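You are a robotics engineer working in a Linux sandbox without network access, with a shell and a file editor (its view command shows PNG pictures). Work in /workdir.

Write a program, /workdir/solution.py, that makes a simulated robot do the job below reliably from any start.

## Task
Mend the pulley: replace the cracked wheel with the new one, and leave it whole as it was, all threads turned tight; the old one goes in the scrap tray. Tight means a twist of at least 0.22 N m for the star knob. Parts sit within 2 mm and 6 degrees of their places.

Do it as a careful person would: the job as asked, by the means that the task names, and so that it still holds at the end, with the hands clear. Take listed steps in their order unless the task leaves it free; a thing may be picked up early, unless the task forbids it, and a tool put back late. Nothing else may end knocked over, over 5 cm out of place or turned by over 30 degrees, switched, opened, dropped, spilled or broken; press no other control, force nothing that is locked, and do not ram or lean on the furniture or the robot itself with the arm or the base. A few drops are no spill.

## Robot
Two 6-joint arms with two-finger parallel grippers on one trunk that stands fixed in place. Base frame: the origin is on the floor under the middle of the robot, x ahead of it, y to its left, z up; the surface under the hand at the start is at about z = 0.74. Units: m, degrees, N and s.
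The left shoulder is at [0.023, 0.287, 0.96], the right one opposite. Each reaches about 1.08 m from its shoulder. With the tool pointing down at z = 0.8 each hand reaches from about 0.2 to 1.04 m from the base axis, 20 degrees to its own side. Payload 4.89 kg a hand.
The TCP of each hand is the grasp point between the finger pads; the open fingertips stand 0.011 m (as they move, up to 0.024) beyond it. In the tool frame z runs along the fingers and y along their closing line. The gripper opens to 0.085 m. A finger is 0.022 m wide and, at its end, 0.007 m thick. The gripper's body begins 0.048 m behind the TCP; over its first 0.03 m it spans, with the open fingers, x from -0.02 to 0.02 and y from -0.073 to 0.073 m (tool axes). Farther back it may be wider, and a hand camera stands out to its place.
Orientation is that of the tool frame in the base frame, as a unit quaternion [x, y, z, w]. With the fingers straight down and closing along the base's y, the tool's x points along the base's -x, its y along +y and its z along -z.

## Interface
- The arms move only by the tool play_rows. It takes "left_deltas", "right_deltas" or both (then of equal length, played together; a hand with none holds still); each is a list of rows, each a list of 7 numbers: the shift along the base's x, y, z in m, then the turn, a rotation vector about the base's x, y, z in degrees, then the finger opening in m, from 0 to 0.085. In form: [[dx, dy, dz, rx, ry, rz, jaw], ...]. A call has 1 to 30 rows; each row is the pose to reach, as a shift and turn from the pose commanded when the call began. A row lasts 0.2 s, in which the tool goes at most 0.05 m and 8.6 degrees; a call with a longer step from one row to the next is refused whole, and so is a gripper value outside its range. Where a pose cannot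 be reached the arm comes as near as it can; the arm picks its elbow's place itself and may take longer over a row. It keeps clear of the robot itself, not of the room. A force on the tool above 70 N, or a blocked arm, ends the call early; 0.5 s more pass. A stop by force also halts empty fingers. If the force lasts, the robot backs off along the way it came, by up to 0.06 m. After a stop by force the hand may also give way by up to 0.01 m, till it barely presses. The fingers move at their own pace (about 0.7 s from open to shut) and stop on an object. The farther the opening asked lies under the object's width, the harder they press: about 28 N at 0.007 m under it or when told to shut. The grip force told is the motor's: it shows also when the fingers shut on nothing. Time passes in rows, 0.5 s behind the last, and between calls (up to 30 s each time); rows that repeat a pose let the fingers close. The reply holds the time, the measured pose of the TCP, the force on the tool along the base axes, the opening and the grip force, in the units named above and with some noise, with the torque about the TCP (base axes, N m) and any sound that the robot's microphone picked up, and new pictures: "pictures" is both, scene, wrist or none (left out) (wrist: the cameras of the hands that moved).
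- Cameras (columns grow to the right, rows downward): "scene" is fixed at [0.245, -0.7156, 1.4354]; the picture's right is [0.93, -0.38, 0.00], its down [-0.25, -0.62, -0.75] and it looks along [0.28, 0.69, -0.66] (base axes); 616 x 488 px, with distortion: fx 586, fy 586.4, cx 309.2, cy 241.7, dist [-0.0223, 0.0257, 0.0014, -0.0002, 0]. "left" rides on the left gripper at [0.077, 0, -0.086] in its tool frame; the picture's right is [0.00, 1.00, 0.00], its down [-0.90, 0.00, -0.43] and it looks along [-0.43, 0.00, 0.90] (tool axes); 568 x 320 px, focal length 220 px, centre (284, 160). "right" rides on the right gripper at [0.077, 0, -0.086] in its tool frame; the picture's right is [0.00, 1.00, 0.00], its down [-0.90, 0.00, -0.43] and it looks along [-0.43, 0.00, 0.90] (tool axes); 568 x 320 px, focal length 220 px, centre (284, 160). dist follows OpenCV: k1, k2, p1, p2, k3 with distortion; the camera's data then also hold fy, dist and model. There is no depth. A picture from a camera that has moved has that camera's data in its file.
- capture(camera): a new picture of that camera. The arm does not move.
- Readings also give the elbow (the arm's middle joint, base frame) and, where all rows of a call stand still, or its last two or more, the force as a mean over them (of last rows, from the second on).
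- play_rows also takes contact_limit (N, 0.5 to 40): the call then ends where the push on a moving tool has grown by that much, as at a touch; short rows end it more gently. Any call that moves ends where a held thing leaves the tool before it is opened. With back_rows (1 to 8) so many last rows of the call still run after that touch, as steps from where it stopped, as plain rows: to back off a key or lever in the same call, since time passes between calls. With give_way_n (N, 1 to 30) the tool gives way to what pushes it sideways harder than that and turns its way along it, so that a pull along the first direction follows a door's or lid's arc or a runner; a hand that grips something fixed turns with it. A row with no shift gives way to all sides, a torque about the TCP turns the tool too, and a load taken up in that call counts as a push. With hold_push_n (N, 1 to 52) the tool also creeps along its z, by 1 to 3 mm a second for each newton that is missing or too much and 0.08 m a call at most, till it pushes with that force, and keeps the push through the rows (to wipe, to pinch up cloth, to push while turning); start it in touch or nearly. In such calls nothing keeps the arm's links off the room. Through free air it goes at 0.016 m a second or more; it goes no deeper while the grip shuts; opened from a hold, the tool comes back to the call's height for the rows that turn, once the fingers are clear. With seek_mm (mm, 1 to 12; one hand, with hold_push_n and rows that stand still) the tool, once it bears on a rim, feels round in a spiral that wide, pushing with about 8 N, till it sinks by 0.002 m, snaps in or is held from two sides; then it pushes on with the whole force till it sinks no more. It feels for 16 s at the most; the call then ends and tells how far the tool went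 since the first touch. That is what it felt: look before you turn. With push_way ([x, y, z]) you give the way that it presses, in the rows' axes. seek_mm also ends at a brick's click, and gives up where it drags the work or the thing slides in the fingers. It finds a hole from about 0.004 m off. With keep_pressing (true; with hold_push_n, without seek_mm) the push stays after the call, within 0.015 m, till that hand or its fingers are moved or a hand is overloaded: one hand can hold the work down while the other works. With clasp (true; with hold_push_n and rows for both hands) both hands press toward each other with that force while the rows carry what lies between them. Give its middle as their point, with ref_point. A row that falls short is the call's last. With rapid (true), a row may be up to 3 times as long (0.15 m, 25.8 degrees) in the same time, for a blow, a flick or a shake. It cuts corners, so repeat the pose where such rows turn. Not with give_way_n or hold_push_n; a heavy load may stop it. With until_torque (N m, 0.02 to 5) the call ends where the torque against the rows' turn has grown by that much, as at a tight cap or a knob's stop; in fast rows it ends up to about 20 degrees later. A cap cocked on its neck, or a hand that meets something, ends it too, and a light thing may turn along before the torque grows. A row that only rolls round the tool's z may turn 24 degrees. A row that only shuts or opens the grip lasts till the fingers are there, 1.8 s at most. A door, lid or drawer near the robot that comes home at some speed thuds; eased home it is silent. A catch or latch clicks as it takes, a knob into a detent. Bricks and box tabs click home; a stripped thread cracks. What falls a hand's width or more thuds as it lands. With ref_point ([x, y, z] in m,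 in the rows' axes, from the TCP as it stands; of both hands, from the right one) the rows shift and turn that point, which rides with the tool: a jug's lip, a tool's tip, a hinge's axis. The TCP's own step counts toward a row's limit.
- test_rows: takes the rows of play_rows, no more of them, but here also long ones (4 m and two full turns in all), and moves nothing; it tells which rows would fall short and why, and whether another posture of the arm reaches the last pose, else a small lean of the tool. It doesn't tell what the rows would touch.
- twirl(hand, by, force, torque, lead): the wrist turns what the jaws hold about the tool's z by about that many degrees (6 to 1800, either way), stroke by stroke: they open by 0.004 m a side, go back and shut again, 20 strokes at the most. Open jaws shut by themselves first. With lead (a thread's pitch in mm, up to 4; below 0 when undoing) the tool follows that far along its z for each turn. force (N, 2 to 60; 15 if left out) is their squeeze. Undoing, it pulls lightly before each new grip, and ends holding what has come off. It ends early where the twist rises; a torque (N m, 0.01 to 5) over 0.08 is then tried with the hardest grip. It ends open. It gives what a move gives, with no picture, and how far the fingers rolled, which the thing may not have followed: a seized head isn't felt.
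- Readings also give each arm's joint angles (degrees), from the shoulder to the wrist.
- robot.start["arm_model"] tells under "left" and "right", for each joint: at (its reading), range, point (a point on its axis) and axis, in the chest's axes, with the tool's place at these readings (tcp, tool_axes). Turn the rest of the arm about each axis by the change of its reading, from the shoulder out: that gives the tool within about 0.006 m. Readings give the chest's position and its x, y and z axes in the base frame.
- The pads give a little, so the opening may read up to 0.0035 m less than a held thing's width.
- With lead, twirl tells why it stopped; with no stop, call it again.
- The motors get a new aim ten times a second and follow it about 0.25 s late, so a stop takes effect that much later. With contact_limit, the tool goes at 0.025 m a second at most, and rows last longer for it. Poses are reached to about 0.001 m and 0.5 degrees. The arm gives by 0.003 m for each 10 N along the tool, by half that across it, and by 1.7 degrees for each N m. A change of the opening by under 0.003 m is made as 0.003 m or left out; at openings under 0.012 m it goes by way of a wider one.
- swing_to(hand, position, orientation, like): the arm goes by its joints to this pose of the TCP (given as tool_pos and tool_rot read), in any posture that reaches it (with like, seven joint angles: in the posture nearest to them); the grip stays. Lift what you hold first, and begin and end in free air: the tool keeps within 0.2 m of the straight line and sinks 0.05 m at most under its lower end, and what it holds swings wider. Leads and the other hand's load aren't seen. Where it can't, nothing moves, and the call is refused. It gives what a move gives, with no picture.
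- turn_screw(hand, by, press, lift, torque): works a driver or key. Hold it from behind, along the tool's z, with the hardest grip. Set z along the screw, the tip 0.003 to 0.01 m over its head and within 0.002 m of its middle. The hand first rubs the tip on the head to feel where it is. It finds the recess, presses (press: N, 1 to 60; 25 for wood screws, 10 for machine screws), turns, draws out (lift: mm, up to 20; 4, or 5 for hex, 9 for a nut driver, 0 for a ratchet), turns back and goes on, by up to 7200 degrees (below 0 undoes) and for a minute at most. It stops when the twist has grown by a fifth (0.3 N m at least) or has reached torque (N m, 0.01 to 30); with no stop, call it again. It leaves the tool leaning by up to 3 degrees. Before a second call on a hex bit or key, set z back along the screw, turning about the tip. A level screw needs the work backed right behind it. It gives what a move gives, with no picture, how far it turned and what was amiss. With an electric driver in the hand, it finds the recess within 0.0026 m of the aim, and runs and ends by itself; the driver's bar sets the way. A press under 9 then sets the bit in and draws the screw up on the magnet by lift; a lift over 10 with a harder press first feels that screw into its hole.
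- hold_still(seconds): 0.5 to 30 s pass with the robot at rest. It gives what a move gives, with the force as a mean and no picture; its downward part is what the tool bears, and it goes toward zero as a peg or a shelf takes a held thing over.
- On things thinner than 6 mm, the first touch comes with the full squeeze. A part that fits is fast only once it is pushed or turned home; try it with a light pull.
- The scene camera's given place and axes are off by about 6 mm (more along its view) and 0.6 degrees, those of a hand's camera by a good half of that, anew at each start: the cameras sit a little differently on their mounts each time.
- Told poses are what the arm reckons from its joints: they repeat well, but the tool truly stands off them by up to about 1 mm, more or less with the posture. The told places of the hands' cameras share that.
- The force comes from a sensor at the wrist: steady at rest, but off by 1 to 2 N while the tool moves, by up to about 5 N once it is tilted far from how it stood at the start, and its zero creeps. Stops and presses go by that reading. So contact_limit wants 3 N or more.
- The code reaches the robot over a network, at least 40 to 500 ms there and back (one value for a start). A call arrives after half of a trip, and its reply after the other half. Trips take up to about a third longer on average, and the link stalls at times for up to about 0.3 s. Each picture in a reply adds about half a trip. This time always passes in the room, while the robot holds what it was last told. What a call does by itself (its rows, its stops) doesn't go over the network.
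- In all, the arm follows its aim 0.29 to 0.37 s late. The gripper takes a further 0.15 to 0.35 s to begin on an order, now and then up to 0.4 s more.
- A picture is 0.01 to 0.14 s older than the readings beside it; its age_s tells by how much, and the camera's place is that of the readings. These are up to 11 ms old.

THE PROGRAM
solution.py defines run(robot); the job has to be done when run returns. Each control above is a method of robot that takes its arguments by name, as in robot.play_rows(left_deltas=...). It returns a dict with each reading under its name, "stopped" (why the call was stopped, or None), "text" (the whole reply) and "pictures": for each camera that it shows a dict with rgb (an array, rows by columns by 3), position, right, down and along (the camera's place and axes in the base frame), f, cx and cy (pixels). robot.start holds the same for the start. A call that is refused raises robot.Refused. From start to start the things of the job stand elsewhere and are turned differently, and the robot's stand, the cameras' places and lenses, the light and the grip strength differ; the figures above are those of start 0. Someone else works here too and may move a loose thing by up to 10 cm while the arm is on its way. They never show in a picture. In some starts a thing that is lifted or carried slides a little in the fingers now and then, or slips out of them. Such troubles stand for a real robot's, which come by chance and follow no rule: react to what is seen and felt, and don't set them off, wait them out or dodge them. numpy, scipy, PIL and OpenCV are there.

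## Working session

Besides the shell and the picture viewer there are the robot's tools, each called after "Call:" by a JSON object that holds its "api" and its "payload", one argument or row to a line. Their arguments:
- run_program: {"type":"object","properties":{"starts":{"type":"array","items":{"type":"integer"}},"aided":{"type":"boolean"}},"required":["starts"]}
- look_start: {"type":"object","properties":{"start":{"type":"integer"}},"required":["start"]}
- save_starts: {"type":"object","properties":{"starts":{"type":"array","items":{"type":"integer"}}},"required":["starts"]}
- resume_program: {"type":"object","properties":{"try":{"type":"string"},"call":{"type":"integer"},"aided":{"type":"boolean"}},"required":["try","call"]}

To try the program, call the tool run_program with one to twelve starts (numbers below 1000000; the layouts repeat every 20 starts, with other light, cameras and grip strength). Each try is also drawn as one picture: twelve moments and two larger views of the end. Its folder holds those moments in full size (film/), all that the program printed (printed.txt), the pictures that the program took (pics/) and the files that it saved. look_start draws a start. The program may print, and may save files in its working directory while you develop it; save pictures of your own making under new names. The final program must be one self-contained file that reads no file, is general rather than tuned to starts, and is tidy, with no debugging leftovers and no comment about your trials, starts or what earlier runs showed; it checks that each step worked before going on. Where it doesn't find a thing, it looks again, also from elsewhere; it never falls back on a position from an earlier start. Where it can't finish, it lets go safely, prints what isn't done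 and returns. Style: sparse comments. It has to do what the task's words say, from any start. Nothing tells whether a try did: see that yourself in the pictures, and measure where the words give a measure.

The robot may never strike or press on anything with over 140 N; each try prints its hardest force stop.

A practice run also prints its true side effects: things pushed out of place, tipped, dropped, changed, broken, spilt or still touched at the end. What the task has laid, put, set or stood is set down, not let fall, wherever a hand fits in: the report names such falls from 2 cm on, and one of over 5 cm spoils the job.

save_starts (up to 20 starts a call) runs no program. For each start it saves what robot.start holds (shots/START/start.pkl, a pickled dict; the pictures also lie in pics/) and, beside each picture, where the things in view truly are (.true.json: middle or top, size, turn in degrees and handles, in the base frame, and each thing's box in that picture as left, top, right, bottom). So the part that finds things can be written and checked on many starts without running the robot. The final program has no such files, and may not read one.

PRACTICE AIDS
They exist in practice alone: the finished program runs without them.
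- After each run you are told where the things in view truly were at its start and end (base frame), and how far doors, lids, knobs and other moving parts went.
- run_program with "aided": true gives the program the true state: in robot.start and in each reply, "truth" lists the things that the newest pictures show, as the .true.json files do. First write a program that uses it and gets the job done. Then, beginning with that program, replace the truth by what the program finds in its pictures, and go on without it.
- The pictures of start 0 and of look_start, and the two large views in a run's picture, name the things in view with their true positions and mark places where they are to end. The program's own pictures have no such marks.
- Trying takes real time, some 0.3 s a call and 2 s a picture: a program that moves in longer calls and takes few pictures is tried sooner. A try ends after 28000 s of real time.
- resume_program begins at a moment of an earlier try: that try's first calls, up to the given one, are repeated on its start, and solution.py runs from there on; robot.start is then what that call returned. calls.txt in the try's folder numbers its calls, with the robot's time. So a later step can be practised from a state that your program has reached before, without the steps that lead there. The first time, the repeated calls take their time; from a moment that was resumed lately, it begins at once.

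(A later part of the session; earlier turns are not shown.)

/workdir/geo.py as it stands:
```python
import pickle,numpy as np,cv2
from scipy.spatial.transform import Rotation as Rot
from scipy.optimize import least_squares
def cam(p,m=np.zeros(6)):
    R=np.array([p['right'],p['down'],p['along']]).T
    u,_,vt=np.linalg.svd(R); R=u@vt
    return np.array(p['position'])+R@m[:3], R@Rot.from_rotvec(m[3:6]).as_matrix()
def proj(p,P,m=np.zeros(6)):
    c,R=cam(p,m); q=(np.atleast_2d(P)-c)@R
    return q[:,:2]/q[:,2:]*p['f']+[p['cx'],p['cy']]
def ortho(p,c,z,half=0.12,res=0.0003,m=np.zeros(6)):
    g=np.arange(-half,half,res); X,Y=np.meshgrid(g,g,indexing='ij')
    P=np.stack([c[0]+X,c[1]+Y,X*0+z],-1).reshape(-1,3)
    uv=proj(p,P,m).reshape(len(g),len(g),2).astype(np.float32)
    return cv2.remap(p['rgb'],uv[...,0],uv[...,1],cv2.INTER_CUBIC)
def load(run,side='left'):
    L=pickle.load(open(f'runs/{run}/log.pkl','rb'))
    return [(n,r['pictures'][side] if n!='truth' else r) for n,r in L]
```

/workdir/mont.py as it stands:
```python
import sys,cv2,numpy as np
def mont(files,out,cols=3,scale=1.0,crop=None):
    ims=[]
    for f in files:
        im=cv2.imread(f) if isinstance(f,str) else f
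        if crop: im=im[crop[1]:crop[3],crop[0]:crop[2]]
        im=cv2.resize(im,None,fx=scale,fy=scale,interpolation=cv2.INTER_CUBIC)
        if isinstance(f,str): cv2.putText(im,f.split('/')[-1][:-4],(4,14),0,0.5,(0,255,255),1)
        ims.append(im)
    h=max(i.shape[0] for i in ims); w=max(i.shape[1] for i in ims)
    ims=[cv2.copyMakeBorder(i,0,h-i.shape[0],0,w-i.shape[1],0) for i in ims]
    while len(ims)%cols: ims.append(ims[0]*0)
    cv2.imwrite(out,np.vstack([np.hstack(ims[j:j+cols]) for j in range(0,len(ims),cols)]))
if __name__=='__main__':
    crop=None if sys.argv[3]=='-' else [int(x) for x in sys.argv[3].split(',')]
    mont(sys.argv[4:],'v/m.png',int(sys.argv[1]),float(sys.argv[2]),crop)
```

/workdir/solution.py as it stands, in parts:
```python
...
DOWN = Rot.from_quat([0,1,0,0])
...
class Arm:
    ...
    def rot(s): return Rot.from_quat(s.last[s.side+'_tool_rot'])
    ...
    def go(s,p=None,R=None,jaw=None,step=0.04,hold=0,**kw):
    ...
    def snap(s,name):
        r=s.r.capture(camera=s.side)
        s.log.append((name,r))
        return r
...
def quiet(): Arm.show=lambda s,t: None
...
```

Call:
{"api": "resume_program", "payload": {
  "try": "006_start0",
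  "call": 166
}}

```text
start 0: the program ran to its end; ended at 456 s after 22 calls; force stops 0; side effects: pl cover is still touched; picture: runs/010_start0/film.png
truly, at the start (base frame, m): new wheel middle [0.515, 0.157, 0.748], turned 61.0 degrees; pulley cover middle [0.636, -0.011, 0.798], turned -90.0 degrees; star knob middle [0.636, 0.01, 0.817], turned -90.0 degrees; cracked wheel middle [0.636, 0.01, 0.774], turned -90.0 degrees; scrap top [0.556, -0.292, 0.744], turned -69.0 degrees; scrap tray middle [0.556, -0.292, 0.755], turned -69.0 degrees; leaflet middle [0.837, 0.041, 0.873], turned -92.0 degrees
truly, at the end (base frame, m): new wheel middle [0.636, 0.01, 0.774], turned 60.0 degrees; brass spacer middle [0.636, 0.01, 0.786], turned -90.0 degrees; pulley cover middle [0.636, -0.011, 0.832], turned -90.0 degrees; star knob middle [0.517, -0.069, 0.75], turned -91.0 degrees; cracked wheel middle [0.556, -0.293, 0.752], turned -159.0 degrees; scrap top [0.556, -0.292, 0.744], turned -69.0 degrees; leaflet middle [0.837, 0.041, 0.873], turned -92.0 degrees; scrap tray middle [0.556, -0.292, 0.755], turned -69.0 degrees
(0, 0) p [-0.1, 0.0, 821.0] F [-0.5, 0.3, 0.9] t 399.5 (left hand): the force on the tool changed by as much as w
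(0.7, 0) p [1.0, 0.0, 820.9] F [-0.3, 0.1, 1.0] t 405.1 (left hand): the force on the tool changed by as much as w
(-1.2, 0) p [-0.1, 0.1, 846.7] F [-0.4, 0.2, -0.9] t 409.7 (left hand): the force on the tool changed by as much as w
   seek p [1.1, 0.5, 821.0] F [-1.1, -0.2, 1.0] t 420.5 (left hand): it sank and bears again, or is held from two 
(0, 1.5) p [0.2, 0.8, 825.8] F [-0.2, -0.4, -1.2] t 425.9 (left hand): the force on the tool changed by as much as w
   seek p [1.5, 0.3, 820.8] F [-1.4, -0.9, 0.5] t 433.6 (left hand): it sank and bears again, or is held from two 
(2, 0) p [2.4, 0.0, 846.8] F [-0.3, -0.3, -0.8] t 438.1 (left hand): the force on the tool changed by as much as w
   seek p [0.8, 0.1, 821.1] F [0.0, -0.6, 1.0] t 442.9 (left hand): it sank and bears again, or is held from two 
(-3, 0) p [-2.7, -0.7, 847.9] F [-0.6, -0.5, 1.3] t 447.5 (left hand): the force on the tool changed by as much as w
   seek p [0.3, -0.2, 820.8] F [-0.6, 0.1, 0.6] t 453.6 (left hand): it sank and bears again, or is held from two
```

Call:
{"api": "resume_program", "payload": {
  "try": "006_start0",
  "call": 181
}}

```text
start 0: the program ran to its end; ended at 477 s after 21 calls; force stops 0; side effects: pl knob is still touched; picture: runs/011_start0/film.png
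truly, at the start (base frame, m): new wheel middle [0.515, 0.157, 0.748], turned 61.0 degrees; pulley cover middle [0.636, -0.011, 0.798], turned -90.0 degrees; star knob middle [0.636, 0.01, 0.817], turned -90.0 degrees; cracked wheel middle [0.636, 0.01, 0.774], turned -90.0 degrees; scrap top [0.556, -0.292, 0.744], turned -69.0 degrees; scrap tray middle [0.556, -0.292, 0.755], turned -69.0 degrees; leaflet middle [0.837, 0.041, 0.873], turned -92.0 degrees
truly, at the end (base frame, m): new wheel middle [0.636, 0.01, 0.774], turned 60.0 degrees; brass spacer middle [0.636, 0.01, 0.786], turned -90.0 degrees; pulley cover middle [0.636, -0.011, 0.799], turned -90.0 degrees; star knob middle [0.636, 0.006, 0.834], turned -94.0 degrees; cracked wheel middle [0.556, -0.293, 0.752], turned -159.0 degrees; scrap top [0.556, -0.292, 0.744], turned -69.0 degrees; leaflet middle [0.837, 0.041, 0.873], turned -92.0 degrees; scrap tray middle [0.556, -0.292, 0.755], turned -69.0 degrees
(0, 0) p [-0.1, 0.2, 839.4] F [-0.4, -0.2, 0.5] t 414.7 (left hand): the force on the tool changed by as much as w
(0.7, 0) p [0.1, 0.2, 839.3] F [-1.7, -1.0, -3.3] t 418.7 (left hand): the force on the tool changed by as much as w
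(-1.2, 0) p [-0.5, 0.1, 839.8] F [0.8, -0.1, -0.3] t 422.9 (left hand): the force on the tool changed by as much as w
(0, 1.5) p [-0.1, 0.7, 840.4] F [0.5, -3.2, -0.5] t 426.9 (left hand): the force on the tool changed by as much as w
   seek p [0.2, 0.4, 839.4] F [-2.5, -4.6, 2.4] t 444.6 
(2, 0) p [1.2, -0.1, 841.9] F [-2.0, 0.6, 0.2] t 448.7 (left hand): the force on the tool changed by as much as w
   seek p [0.2, 0.2, 839.5] F [-1.8, 0.6, 1.1] t 454.4 (left hand): it sank and bears again, or is held from two 
(-3, 0) p [-3.5, 0.5, 842.9] F [-0.3, -0.3, 0.6] t 458.5 (left hand): the force on the tool changed by as much as w
   seek p [-0.7, 0.1, 839.2] F [-3.1, 9.5, 7.6] t 475.9
```

```bash
cd /workdir; tail -1 runs/006_start0/calls.txt; cat base.txt > solution.py; cat >> solution.py <<'EOF'
def run(robot):
    quiet(); a=Arm(robot,'left')
    def yaw(): return round((a.rot()*DOWN.inv()).as_rotvec(degrees=True)[2],1)
    def turn(d,**kw):
        a.last=robot.play_rows(left_deltas=[[0,0,0,0,0,d,0]]*3,**kw)
        k=[t['yaw'] for t in a.snap('x')['truth'] if t['name']=='star knob']
        print(yaw(),k,a.last['left_wrist_torque'][2],(a.last['stopped'] or '')[:40],[ (k,v) for k,v in a.last.items() if 'sound' in k or 'heard' in k],end=' | ')
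    a.go(jaw=0,hold=2); print(a.last['left_grasp_force'])
    for i in range(8): turn(2)
    print()
    for i in range(8): turn(4)
    print()
    for i in range(12): turn(-4)
EOF
```

```text
190 586.0 s capture
```

Call:
{"api": "resume_program", "payload": {
  "try": "006_start0",
  "call": 190,
  "aided": true
}}

```text
start 0: the program ran to its end; ended at 633 s after 57 calls; force stops 0; side effects: pl knob is still touched; picture: runs/012_start0/film.png
truly, at the start (base frame, m): new wheel middle [0.515, 0.157, 0.748], turned 61.0 degrees; pulley cover middle [0.636, -0.011, 0.798], turned -90.0 degrees; star knob middle [0.636, 0.01, 0.817], turned -90.0 degrees; cracked wheel middle [0.636, 0.01, 0.774], turned -90.0 degrees; scrap top [0.556, -0.292, 0.744], turned -69.0 degrees; scrap tray middle [0.556, -0.292, 0.755], turned -69.0 degrees; leaflet middle [0.837, 0.041, 0.873], turned -92.0 degrees
truly, at the end (base frame, m): new wheel middle [0.636, 0.01, 0.774], turned 60.0 degrees; pulley cover middle [0.636, -0.011, 0.798], turned -90.0 degrees; star knob middle [0.636, 0.01, 0.817], turned -101.0 degrees; cracked wheel middle [0.556, -0.293, 0.752], turned -159.0 degrees; scrap top [0.556, -0.292, 0.744], turned -69.0 degrees; leaflet middle [0.837, 0.041, 0.873], turned -92.0 degrees; scrap tray middle [0.556, -0.292, 0.755], turned -69.0 degrees
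27.7
-24.2 [-100.0] -0.09  [] | -22.3 [-98.0] -0.24  [] | -20.3 [-96.0] -0.06  [] | -18.3 [-94.0] -0.22  [] | -16.2 [-92.0] -0.02  [] | -14.2 [-90.0] -0.07  [] | -12.2 [-88.0] -0.09  [] | -10.2 [-86.0] -0.02  [] | 
-6.3 [-82.0] -0.06  [] | -2.2 [-78.0] -0.06  [] | 2.1 [-74.0] -0.05  [] | 6.0 [-70.0] -0.05  [] | 9.8 [-66.0] -0.05  [] | 13.8 [-62.0] -0.04  [] | 17.9 [-58.0] -0.05  [] | 22.0 [-54.0] -0.04  [] | 
17.9 [-58.0] 0.01  [] | 14.0 [-62.0] 0.05  [] | 9.8 [-66.0] 0.02  [] | 6.2 [-70.0] 0.01  [] | 1.9 [-74.0] 0.02  [] | -1.8 [-78.0] 0.03  [] | -6.0 [-82.0] 0.06  [] | -10.1 [-86.0] 0.05  [] | -13.8 [-90.0] 0.08  [] | -17.9 [-94.0] 0.16  [] | -21.9 [-98.0] 0.06  [] | -25.8 [-101.0] 0.03  [] |
```

```bash
cd /workdir; cat base.txt > solution.py; cat >> solution.py <<'EOF'
def run(robot):
    quiet(); a=Arm(robot,'left')
    def yaw(): return round((a.rot()*DOWN.inv()).as_rotvec(degrees=True)[2],1)
    def turn(d,n,**kw):
        a.last=robot.play_rows(left_deltas=[[0,0,0,0,0,d*(i+1)/n,0] for i in range(n)],**kw)
        k=[t['yaw'] for t in a.snap('x')['truth'] if t['name']=='star knob']
        print(kw,yaw(),k,a.last['left_wrist_torque'][2],(a.last['stopped'] or '')[:90],a.last['text'].split('chest axes')[1][55:].split('stopped')[0].strip())
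    a.go(jaw=0,hold=2); print(a.last['left_grasp_force'])
    for t in (0.2,0.25,0.3,0.35,0.4,0.5,0.6,0.8,1.0,1.3):
        turn(-15,30,until_torque=t)
        a.go(jaw=0.045,hold=2); a.go(jaw=0,hold=2)
EOF
```

```text
(no output)
```

Call:
{"api": "resume_program", "payload": {
  "try": "006_start0",
  "call": 190,
  "aided": true
}}

```text
start 0: the program ran to its end; ended at 674 s after 41 calls; force stops 0; side effects: pl knob is still touched; picture: runs/013_start0/film.png
truly, at the start (base frame, m): new wheel middle [0.515, 0.157, 0.748], turned 61.0 degrees; pulley cover middle [0.636, -0.011, 0.798], turned -90.0 degrees; star knob middle [0.636, 0.01, 0.817], turned -90.0 degrees; cracked wheel middle [0.636, 0.01, 0.774], turned -90.0 degrees; scrap top [0.556, -0.292, 0.744], turned -69.0 degrees; scrap tray middle [0.556, -0.292, 0.755], turned -69.0 degrees; leaflet middle [0.837, 0.041, 0.873], turned -92.0 degrees
truly, at the end (base frame, m): new wheel middle [0.636, 0.01, 0.774], turned 60.0 degrees; pulley cover middle [0.636, -0.011, 0.798], turned -90.0 degrees; star knob middle [0.636, 0.01, 0.817], turned -121.0 degrees; cracked wheel middle [0.556, -0.293, 0.752], turned -159.0 degrees; scrap top [0.556, -0.292, 0.744], turned -69.0 degrees; leaflet middle [0.837, 0.041, 0.873], turned -92.0 degrees; scrap tray middle [0.556, -0.292, 0.755], turned -69.0 degrees
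27.5
{'until_torque': 0.2} -26.2 [-101.0] 0.03 stopped in row 3 (left hand): the torque grew by the amount asked; the commanded pose is n topped in row 3 (left hand): the torque grew by the amount asked; the commanded pose is now the measured one
{'until_torque': 0.25} -26.6 [-102.0] 0.04 stopped in row 4 (left hand): the torque grew by the amount asked; the commanded pose is n topped in row 4 (left hand): the torque grew by the amount asked; the commanded pose is now the measured one
{'until_torque': 0.3} -26.9 [-102.0] -0.17 stopped in row 4 (left hand): the torque grew by the amount asked; the commanded pose is n topped in row 4 (left hand): the torque grew by the amount asked; the commanded pose is now the measured one
{'until_torque': 0.35} -29.9 [-104.0] -0.23 stopped in row 9 (left hand): the torque grew by the amount asked; the commanded pose is n topped in row 9 (left hand): the torque grew by the amount asked; the commanded pose is now the measured one
{'until_torque': 0.4} -30.5 [-105.0] -0.03 stopped in row 4 (left hand): the torque grew by the amount asked; the commanded pose is n topped in row 4 (left hand): the torque grew by the amount asked; the commanded pose is now the measured one
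{'until_torque': 0.5} -33.1 [-107.0] 0.0 stopped in row 9 (left hand): the torque grew by the amount asked; the commanded pose is n topped in row 9 (left hand): the torque grew by the amount asked; the commanded pose is now the measured one
{'until_torque': 0.6} -47.6 [-114.0] 0.21  
{'until_torque': 0.8} -62.5 [-115.0] 0.23  
{'until_torque': 1.0} -76.6 [-119.0] 0.73  
{'until_torque': 1.3} -92.1 [-121.0] 0.34
```

```bash
cd /workdir; df -h . | tail -1; mkdir -p src; cat > src/a_vision.py <<'EOF'
"""Replace the cracked wheel of the pulley and put the old one in the scrap tray."""
from dataclasses import dataclass, field

import cv2
import numpy as np
from scipy.optimize import least_squares
from scipy.spatial.transform import Rotation as Rot

MM = 0.001
UP = np.array([0.0, 0.0, 1.0])
DOWN = Rot.from_quat([0, 1, 0, 0])


def turn(yaw):
    return Rot.from_euler('z', yaw, degrees=True)


def wrap(angle):
    return (angle + 180) % 360 - 180


@dataclass
class Pose:
    p: np.ndarray
    R: Rot = field(default_factory=Rot.identity)

    def __call__(self, points):
        return self.R.apply(points) + self.p

    def __mul__(self, other):
        return Pose(self(other.p), self.R * other.R)

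    def inv(self):
        return Pose(-self.R.inv().apply(self.p), self.R.inv())

    @property
    def axis(self):
        return self.R.apply(UP)

    @property
    def tilt(self):
        return np.degrees(np.arccos(np.clip(self.axis[2], -1, 1)))

    @property
    def yaw(self):
        x = self.R.apply([1, 0, 0])
        return np.degrees(np.arctan2(x[1], x[0]))


def pose_at(x, y, z, yaw=0.0):
    return Pose(np.array([x, y, z], float), turn(yaw))


# ---------------------------------------------------------------- the things

def ring(radius, z, x=0.0, y=0.0, lobes=0.0):
    a = np.radians(np.arange(0, 360, 7.5))
    r = radius + lobes * np.cos(6 * a)
    return np.c_[x + r * np.cos(a), y + r * np.sin(a), np.full(len(a), z)] * MM


@dataclass(eq=False)
class Part:
    """A part's frame has its origin in the foot of its bore and z along the bore."""
    name: str
    colour: str
    outline: np.ndarray
    height: float
    width: float = 0.0
    grip_z: float = 0.0
    seat_z: float = 0.0


WHEEL_OUTLINE = np.vstack([ring(27.7, 0.5), ring(27.7, 15.5)])
NEW_WHEEL = Part('new wheel', 'white', WHEEL_OUTLINE, 0.016, 0.056, 0.0220, 0.026)
OLD_WHEEL = Part('cracked wheel', 'tan', WHEEL_OUTLINE, 0.016, 0.056, 0.0220, 0.026)
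SPACER = Part('spacer', 'brass', np.vstack([ring(11, 0.3), ring(11, 7.7)]), 0.008, 0.022, 0.0252, 0.042)
COVER = Part('cover', 'blue',
             np.vstack([ring(r, z, y=y) for r, y in ((29.3, 0), (13.2, -56)) for z in (0.5, 5.5)]
                       + [ring(13.5, 16)]), 0.016, 0.028, 0.0312, 0.0503)
KNOB = Part('star knob', 'dark',
            np.vstack([ring(11, 0), ring(17.4, 10, lobes=1.2), ring(17.4, 18, lobes=1.2), ring(13, 21)]),
            0.021, 0.036, 0.0255, 0.0663)
TRAY = Part('scrap tray', 'red',
            np.vstack([ring(10, z, x, y) for z in (1, 29) for x in (-45, 45) for y in (-55, 55)]), 0.030)

# The board's frame has its origin on the table under the axle; the pin lies along -y.
BOARD_SIZE = np.array([0.100, 0.195])
BOARD_MIDDLE = np.array([0.0, -0.0375, 0.010])
SCREWS = np.array([[x, y, 0.010] for x in (-0.04, 0.04) for y in (0.050, -0.125)])
STUD_TOP = 0.0776


# ------------------------------------------------------------------ pictures

def ramp(value, zero, one):
    return np.clip((value - zero) / (one - zero), 0, 1)


def sample(image, uv, how=cv2.INTER_LINEAR):
    uv = uv.astype(np.float32)
    return cv2.remap(image, uv[..., 0], uv[..., 1], how, borderMode=cv2.BORDER_REPLICATE)


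class View:
    """A picture with its camera, and soft masks of the colours that matter."""

    def __init__(self, picture, mount=np.zeros(6)):
        axes = np.array([picture['right'], picture['down'], picture['along']]).T
        self.told = Pose(np.array(picture['position'], float), Rot.from_matrix(axes))
        self.camera = self.mounted(mount)
        self.focal = np.array([picture['f'], picture.get('fy', picture['f'])])
        self.centre = np.array([picture['cx'], picture['cy']])
        self.k = np.array(picture.get('dist', [0, 0]))[:2]
        self.rgb = picture['rgb'].astype(np.float32)
        self.size = np.array(self.rgb.shape[1::-1])
        self.hidden = np.zeros(self.rgb.shape[:2], np.float32)

        log = np.log(cv2.GaussianBlur(self.rgb, (0, 0), 0.7) + 6)
        green = log[..., 1] - (log[..., 0] + log[..., 2]) / 2
        warm = log[..., 0] - log[..., 2]
        light = log.mean(axis=2)
        mat = (green > 0.12) & (green < 0.32) & (np.abs(warm) < 0.25) & (light > 3.9)
        if mat.mean() > 0.03:
            green += 0.2 - np.median(green[mat])
            warm -= np.median(warm[mat])
            light -= np.median(light[mat])
        else:
            light -= np.log(110)
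        self.features = np.dstack([light, 3 * green, warm])
        plain = ramp(np.abs(warm), 0.35, 0.2)
        grey = ramp(green, 0.13, 0.07) * plain
        self.mask = {
            'table': ramp(green, 0.07, 0.13) * plain,
            'white': grey * ramp(light, -0.35, -0.05),
            'dark': grey * ramp(light, -0.3, -0.55),
            'blue': ramp(warm, -0.3, -0.55),
            'tan': ramp(warm, 0.25, 0.45) * ramp(green, -0.2, -0.1),
            'brass': ramp(warm, 0.75, 1.05) * ramp(green, 0.0, 0.12),
            'red': ramp(warm, 0.3, 0.5) * ramp(green, -0.1, -0.25),
        }

    def mounted(self, mount):
        return self.told * Pose(mount[:3], Rot.from_rotvec(mount[3:]))

    def project(self, points, camera=None):
        q = (camera or self.camera).inv()(np.reshape(points, (-1, 3)))
        xy = q[:, :2] / np.maximum(q[:, 2:], 0.01)
        r2 = np.minimum((xy ** 2).sum(axis=1, keepdims=True), 1)
        uv = xy * (1 + self.k[0] * r2 + self.k[1] * r2 ** 2) * self.focal + self.centre
        return uv.reshape(*np.shape(points)[:-1], 2)

    def on_plane(self, uv, z):
        xy = (np.reshape(uv, (-1, 2)) - self.centre) / self.focal
        rays = self.camera.R.apply(np.c_[xy, np.ones(len(xy))])
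        return self.camera.p + rays * ((z - self.camera.p[2]) / np.minimum(rays[:, 2:], -0.01))

    def shows(self, uv):
        inside = ((uv > 1) & (uv < self.size - 2)).all(axis=-1)
        return inside & (sample(self.hidden, np.atleast_2d(uv)[None] if uv.ndim < 3 else uv)
                         .reshape(inside.shape) < 0.5)

    def silhouette(self, points):
        mask = np.zeros(self.rgb.shape[:2], np.float32)
        hull = cv2.convexHull(np.clip(self.project(points), -2000, 2000).round().astype(np.int32))
        return cv2.fillConvexPoly(mask, hull, 1.0)


def grid(centre, z, half, step):
    g = np.arange(-round(half / step), round(half / step) + 1) * step
    x, y = np.meshgrid(centre[0] + g, centre[1] + g, indexing='ij')
    return np.dstack([x, y, np.full(x.shape, z)])


def outline_samples(view, part, pose, count=72):
    """Points of the part on its outline as the view has it, and the outline's outward normals."""
    uv = view.project(pose(part.outline))
    order = cv2.convexHull(uv.astype(np.float32), returnPoints=False).ravel()
    order = np.r_[order, order[0]]
    sides = np.diff(uv[order], axis=0)
    lengths = np.linalg.norm(sides, axis=1) + 1e-9
    ends = np.r_[0, np.cumsum(lengths)]
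    at = (np.arange(count) + 0.5) / count * ends[-1]
    i = np.searchsorted(ends, at) - 1
    t = ((at - ends[i]) / lengths[i])[:, None]
    points = part.outline[order[i]] * (1 - t) + part.outline[order[i + 1]] * t
    normals = sides[i][:, ::-1] * [1, -1] / lengths[i][:, None]
    return points, normals


def find_edges(view, part, pose, reach):
    """Where the part's colour ends along each normal of its outline."""
    points, normals = outline_samples(view, part, pose)
    uv = view.project(pose(points))
    steps = np.arange(-reach - 2, reach + 2.25, 0.5)
    lines = uv[:, None] + normals[:, None] * steps[None, :, None]
    like = sample(view.mask[part.colour], lines)
    profile = sample(view.features, lines, cv2.INTER_CUBIC)
    slope = np.linalg.norm(profile[:, 5:-3] - profile[:, 3:-5], axis=2)
    score = slope * np.maximum(like[:, :-8] - like[:, 8:], 0)
    row, best = np.arange(len(uv)), score.argmax(axis=1)
    found = (like[row, best] - like[row, best + 8] > 0.3) & (slope[row, best] > 0.04)
    near = np.clip(best[:, None] + np.arange(-3, 4), 0, slope.shape[1] - 1)
    weight = slope[row[:, None], near] ** 4 + 1e-12
    offset = (steps[4:-4][near] * weight).sum(axis=1) / weight.sum(axis=1)
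    shown = view.shows(uv) & view.shows(uv + 2 * normals)
    use = found & shown
    return points[use], normals[use], (uv + normals * offset[:, None])[use], shown.sum()


def fit(views, part, guess, shift=(20, 20, 0.01), tilt=(0.01, 0.01, 30), frame=None, reaches=(8, 5, 3, 2, 2)):
    """Fit the part's outline to the pictures; shift (mm) and tilt (degrees) say how far off
    the guess may be along the frame's axes. Gives the pose and the share of the outline found."""
    frame = frame or Rot.identity()
    scale = np.r_[np.array(shift) * MM, np.radians(tilt)]

    def posed(x):
        step = x * scale
        return Pose(guess.p + frame.apply(step[:3]), Rot.from_rotvec(frame.apply(step[3:])) * guess.R)

    def misses(x):
        pose = posed(x)
        return np.concatenate([((view.project(pose(points)) - target) * normals).sum(axis=1)
                               for view, (points, normals, target, _) in zip(views, edges)])

    x = np.zeros(6)
    for reach in reaches:
        edges = [find_edges(view, part, posed(x), reach) for view in views]
        if sum(len(e[0]) for e in edges) < 8:
            return guess, 0.0
        for _ in range(3):
            miss = misses(x)
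            slope = np.array([(misses(x + d * 1e-3) - miss) / 1e-3 for d in np.eye(6)]).T
            weight = 1 / (1 + (miss / (0.25 * reach)) ** 2) / 0.7 ** 2
            x = x - np.linalg.solve(slope.T * weight @ slope + np.eye(6), slope.T @ (weight * miss) + x)
    shown = max(sum(e[3] for e in edges), 24 * len(views))
    return posed(x), (np.abs(misses(x)) < 1.0).sum() / shown
EOF
cat > t1.py <<'EOF'
import sys; sys.path.insert(0,'src')
from a_vision import *
from geo import load
from mont import mont
m=np.load('v/m_007_start0.npy')
L=load('002_start0')+load('004_start0')+load('005_start0')+load('006_start0')
def get(n,k=0): return [p for a,p in L if a==n][k]
COL={'table':(0,90,0),'white':(255,255,255),'dark':(90,0,90),'blue':(255,80,0),'tan':(0,140,160),'brass':(0,115,95),'red':(0,0,255)}
def classes(v):
    return np.clip(sum(v.mask[k][...,None]*np.array(c) for k,c in COL.items()),0,255).astype(np.uint8)
if __name__=='__main__':
    import pickle
    P=[get('spacer',2),get('spacerup'),get('intray'),get('newover'),get('kover'),get('sdown'),get('knobdown'),get('spacerdown')]
    for i,c in ((13,'left'),(14,'left'),(11,'right'),(6,'right')): P.append(pickle.load(open(f'shots/{i}/start.pkl','rb'))['pictures'][c])
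    mont([classes(View(p)) for p in P],'v/m.png',3,1)
EOF
python3 t1.py
```

```text
/dev/vda        252G  1.6G   80G   2% /
```

View /workdir/v/m.png

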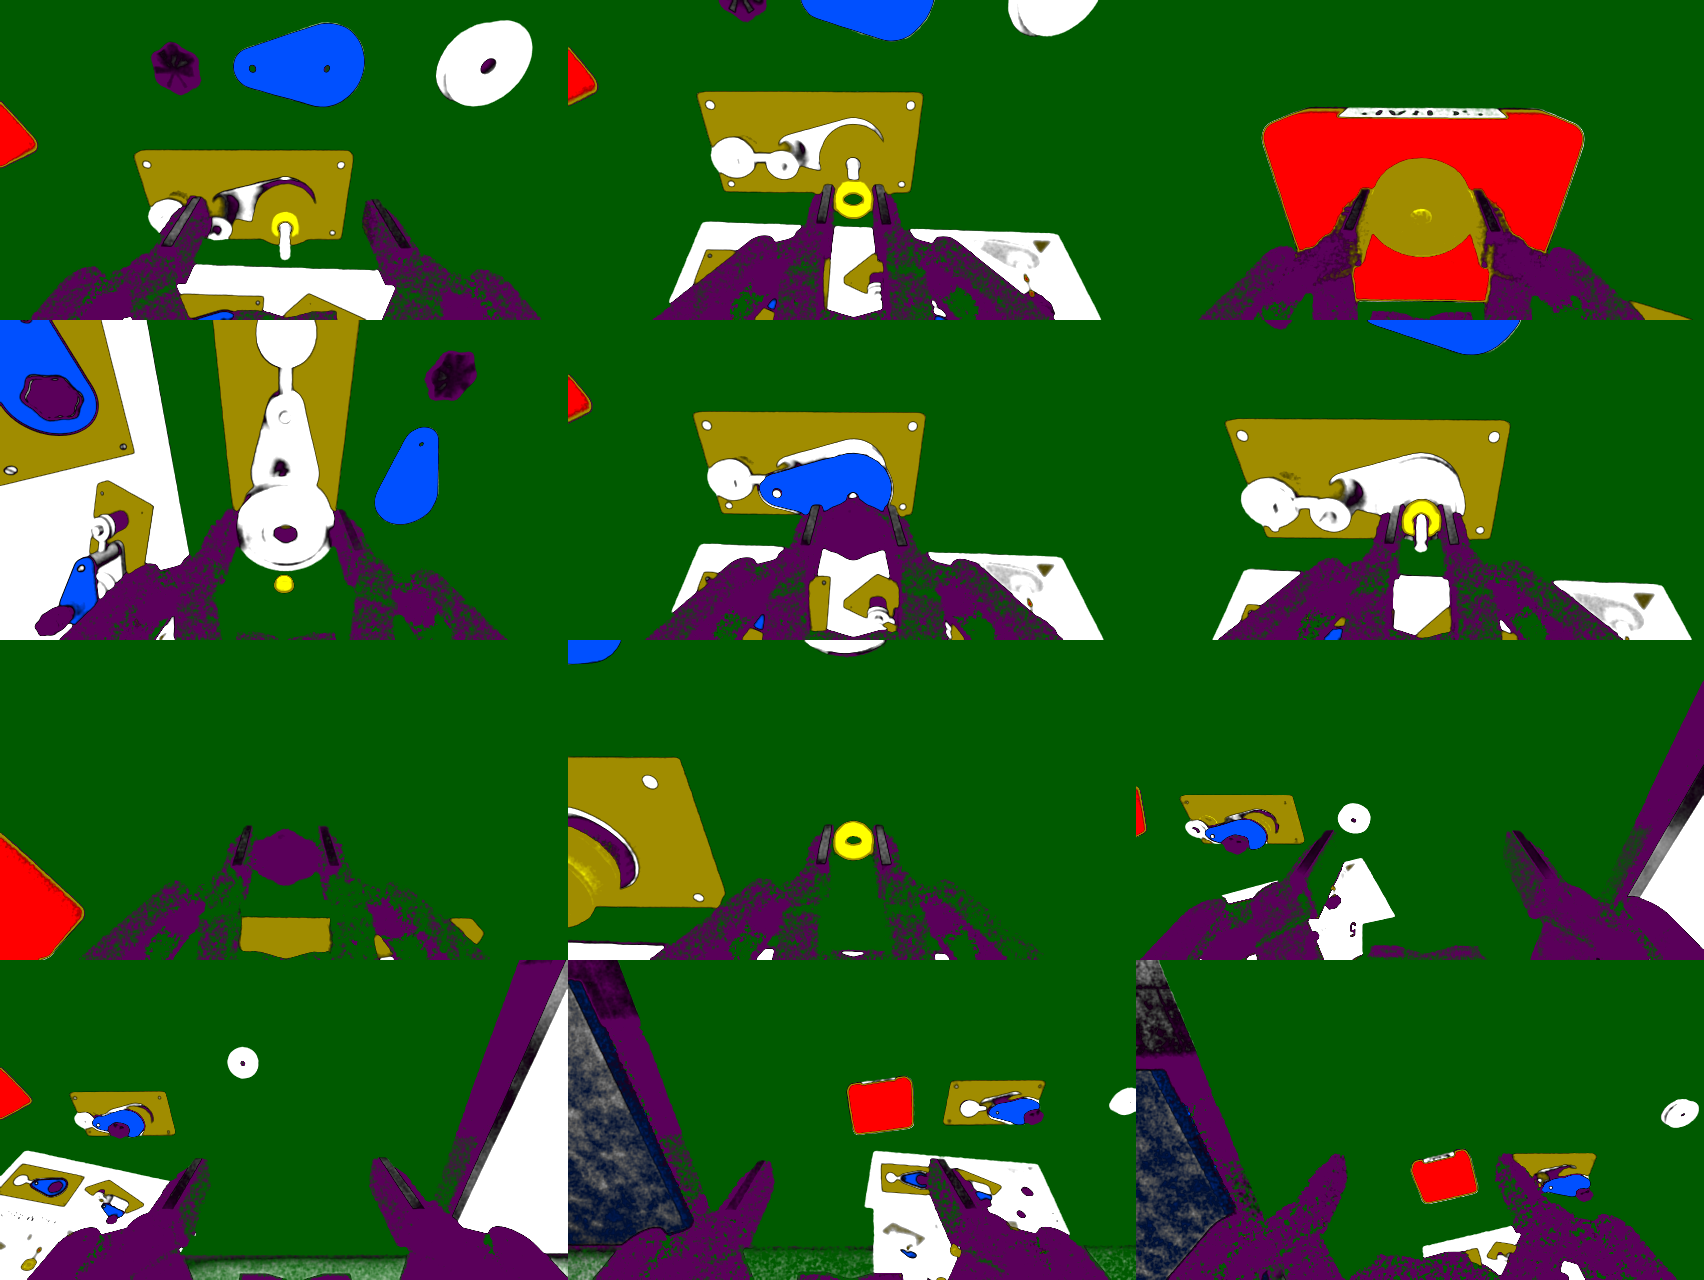

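```bash
cd /workdir; cat >> src/a_vision.py <<'EOF'


def tip_length(opening):
    """How far the fingertips stand beyond the TCP."""
    return np.interp(opening, [0.022, 0.036, 0.056, 0.070, 0.085], [0.0240, 0.0229, 0.0198, 0.0161, 0.0109])


def hide_fingers(view, tool, opening):
    half, tip = opening / 2, tip_length(opening)
    for side in (-1, 1):
        pad = [(0.0125, half - 0.001, tip + 0.001), (0.0125, half + 0.009, tip + 0.001),
               (0.0125, half - 0.001, tip - 0.040), (0.0125, half + 0.016, tip - 0.040)]
        link = [(0.016, half, tip - 0.036), (0.021, half + 0.026, tip - 0.036),
                (0.021, 0.012, -0.07), (0.021, 0.078, -0.05), (0.021, 0.078, -0.07)]
        for shape in (pad, link):
            corners = [[s * x, side * y, z] for x, y, z in shape for s in (-1, 1)]
            view.hidden = np.maximum(view.hidden, view.silhouette(tool(corners)))
    view.hidden[-25:] = 1
EOF
cat > t2.py <<'EOF'
from t1 import *
CAM=Pose(np.array([0.0767,0,-0.086]),Rot.from_matrix(np.array([[0,1,0],[-.9022,0,-.4312],[-.4312,0,.9022]]).T))
def mk(p,op):
    v=View(p,m); tool=v.told*CAM.inv(); hide_fingers(v,tool,op); return v,tool
def draw(v,part,pose,sc=4,half=60):
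    c=v.project(pose(part.outline)).mean(0).round().astype(int)
    M=np.array([[sc,0,-(c[0]-half)*sc],[0,sc,-(c[1]-half)*sc]],float)
    src=v.rgb[:,:,::-1].copy(); src[...,2]+=25*v.hidden
    im=np.clip(cv2.warpAffine(src,M,(2*half*sc,)*2,flags=cv2.INTER_CUBIC)*1.3,0,255).astype(np.uint8)
    pts,_=outline_samples(v,part,pose,150)
    for u in v.project(pose(pts)): cv2.circle(im,tuple((M[:,:2]@u+M[:,2]).round().astype(int)),0,(0,255,255),-1)
    for u in find_edges(v,part,pose,2)[2]: cv2.circle(im,tuple((M[:,:2]@u+M[:,2]).round().astype(int)),1,(0,0,255),-1)
    return im
if __name__=='__main__':
    ims=[]
    for part,xy,lst in [(NEW_WHEEL,(.515,.157),[('new',0,.085),('new',1,.075),('new',2,.075),('spacer',2,.085)]),
        (SPACER,(.636,.16),[('spacertable',0,.04),('s',0,.04),('s',1,.04),('old',1,.075),('spacerdown',0,.022)]),
        (COVER,(.516,.04),[('covertable',0,.05),('c',0,.045),('c',1,.045),('bare',2,.085),('coverdown',0,.028)]),
        (KNOB,(.5165,-.0695),[('knobtable',0,.06),('k',0,.055),('k',1,.055),('bare',2,.085),('old',1,.075),('knobdown',0,.036)])]:
        for n,k,op in lst:
            v,tool=mk(get(n,k),op); g=pose_at(xy[0]+.002,xy[1]-.001,.74)
            t0=__import__('time').time()
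            pose,q=fit([v],part,g)
            t0=__import__('time').time()-t0
            p2,q2=fit([v],part,pose,shift=(20,20,20))
            print(part.name,n,((pose.p-[*xy,.74])*1000).round(2),round(pose.yaw,1),round(q,2),'free z',((p2.p-[*xy,.74])*1000).round(2),round(q2,2),round(t0,2))
            if k==1 or part is KNOB or 'down' in n: ims.append(draw(v,part,pose))
    mont(ims,'v/m.png',4,1)
EOF
python3 t2.py
```

```text
new wheel new [-0.59 -0.98  0.  ] -4.2 0.97 free z [-0.52 -2.07  2.64] 1.0 0.01
new wheel new [-0.79 -1.77  0.  ] -3.7 0.99 free z [-0.79 -1.85  0.15] 0.99 0.01
new wheel new [-0.92 -2.03 -0.  ] 6.6 0.96 free z [-0.95 -0.97 -1.32] 0.94 0.01
new wheel spacer [-0.95 -1.85 -0.  ] 0.6 0.99 free z [-0.94 -1.81 -0.05] 0.99 0.01
spacer spacertable [-0.54  0.1  -0.  ] -17.8 0.99 free z [ 3.08  0.18 -7.5 ] 0.96 0.01
spacer s [-0.75 -0.04 -0.  ] -44.6 1.0 free z [ 3.19  0.03 -9.97] 1.0 0.01
spacer s [-0.56  0.25 -0.  ] -15.0 0.97 free z [ 2.36  0.24 -5.41] 0.96 0.01
spacer old [-0.57 -1.07 -0.  ] -35.8 0.97 free z [ -0.42  11.53 -10.55] 0.76 0.01
spacer spacerdown [-1.01  0.53 -0.  ] -7.9 0.92 free z [ 0.46  0.46 -2.02] 0.92 0.01
cover covertable [-0.66  0.07 -0.  ] 0.1 1.0 free z [-0.32  0.06 -0.95] 1.0 0.01
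cover c [ 2. -1.  0.] 0.0 0.0 free z [ 2. -1.  0.] 0.0 0.0
cover c [-0.91  0.08 -0.  ] 0.3 1.0 free z [-0.73  0.06 -0.53] 1.0 0.01
cover bare [-0.71 -0.5   0.  ] 0.4 1.0 free z [-0.8  -0.52  0.65] 1.0 0.01
cover coverdown [-0.8  -0.51 -0.  ] 0.1 0.71 free z [-0.05 -0.52 -2.04] 0.98 0.01
star knob knobtable [ 2.78  0.49 -0.  ] 0.5 0.49 free z [  8.15   0.32 -13.48] 0.68 0.01
star knob k [ 0.75  0.65 -0.  ] 5.6 0.47 free z [  4.8    0.49 -12.08] 1.0 0.01
star knob k [ 3.05  0.77 -0.  ] 0.1 0.47 free z [  9.08   0.77 -13.92] 0.68 0.01
star knob bare [ 0.67 -1.56 -0.  ] -5.6 0.44 free z [  2.72  -6.97 -15.57] 0.78 0.01
star knob old [ 1.81  0.26 -0.  ] -1.2 0.47 free z [-15.74  -0.29 -22.64] 0.6 0.01
star knob knobdown [ 3.08 -2.31 -0.  ] -1.7 0.36 free z [ 11.47  -0.3  -11.64] 0.84 0.01
```

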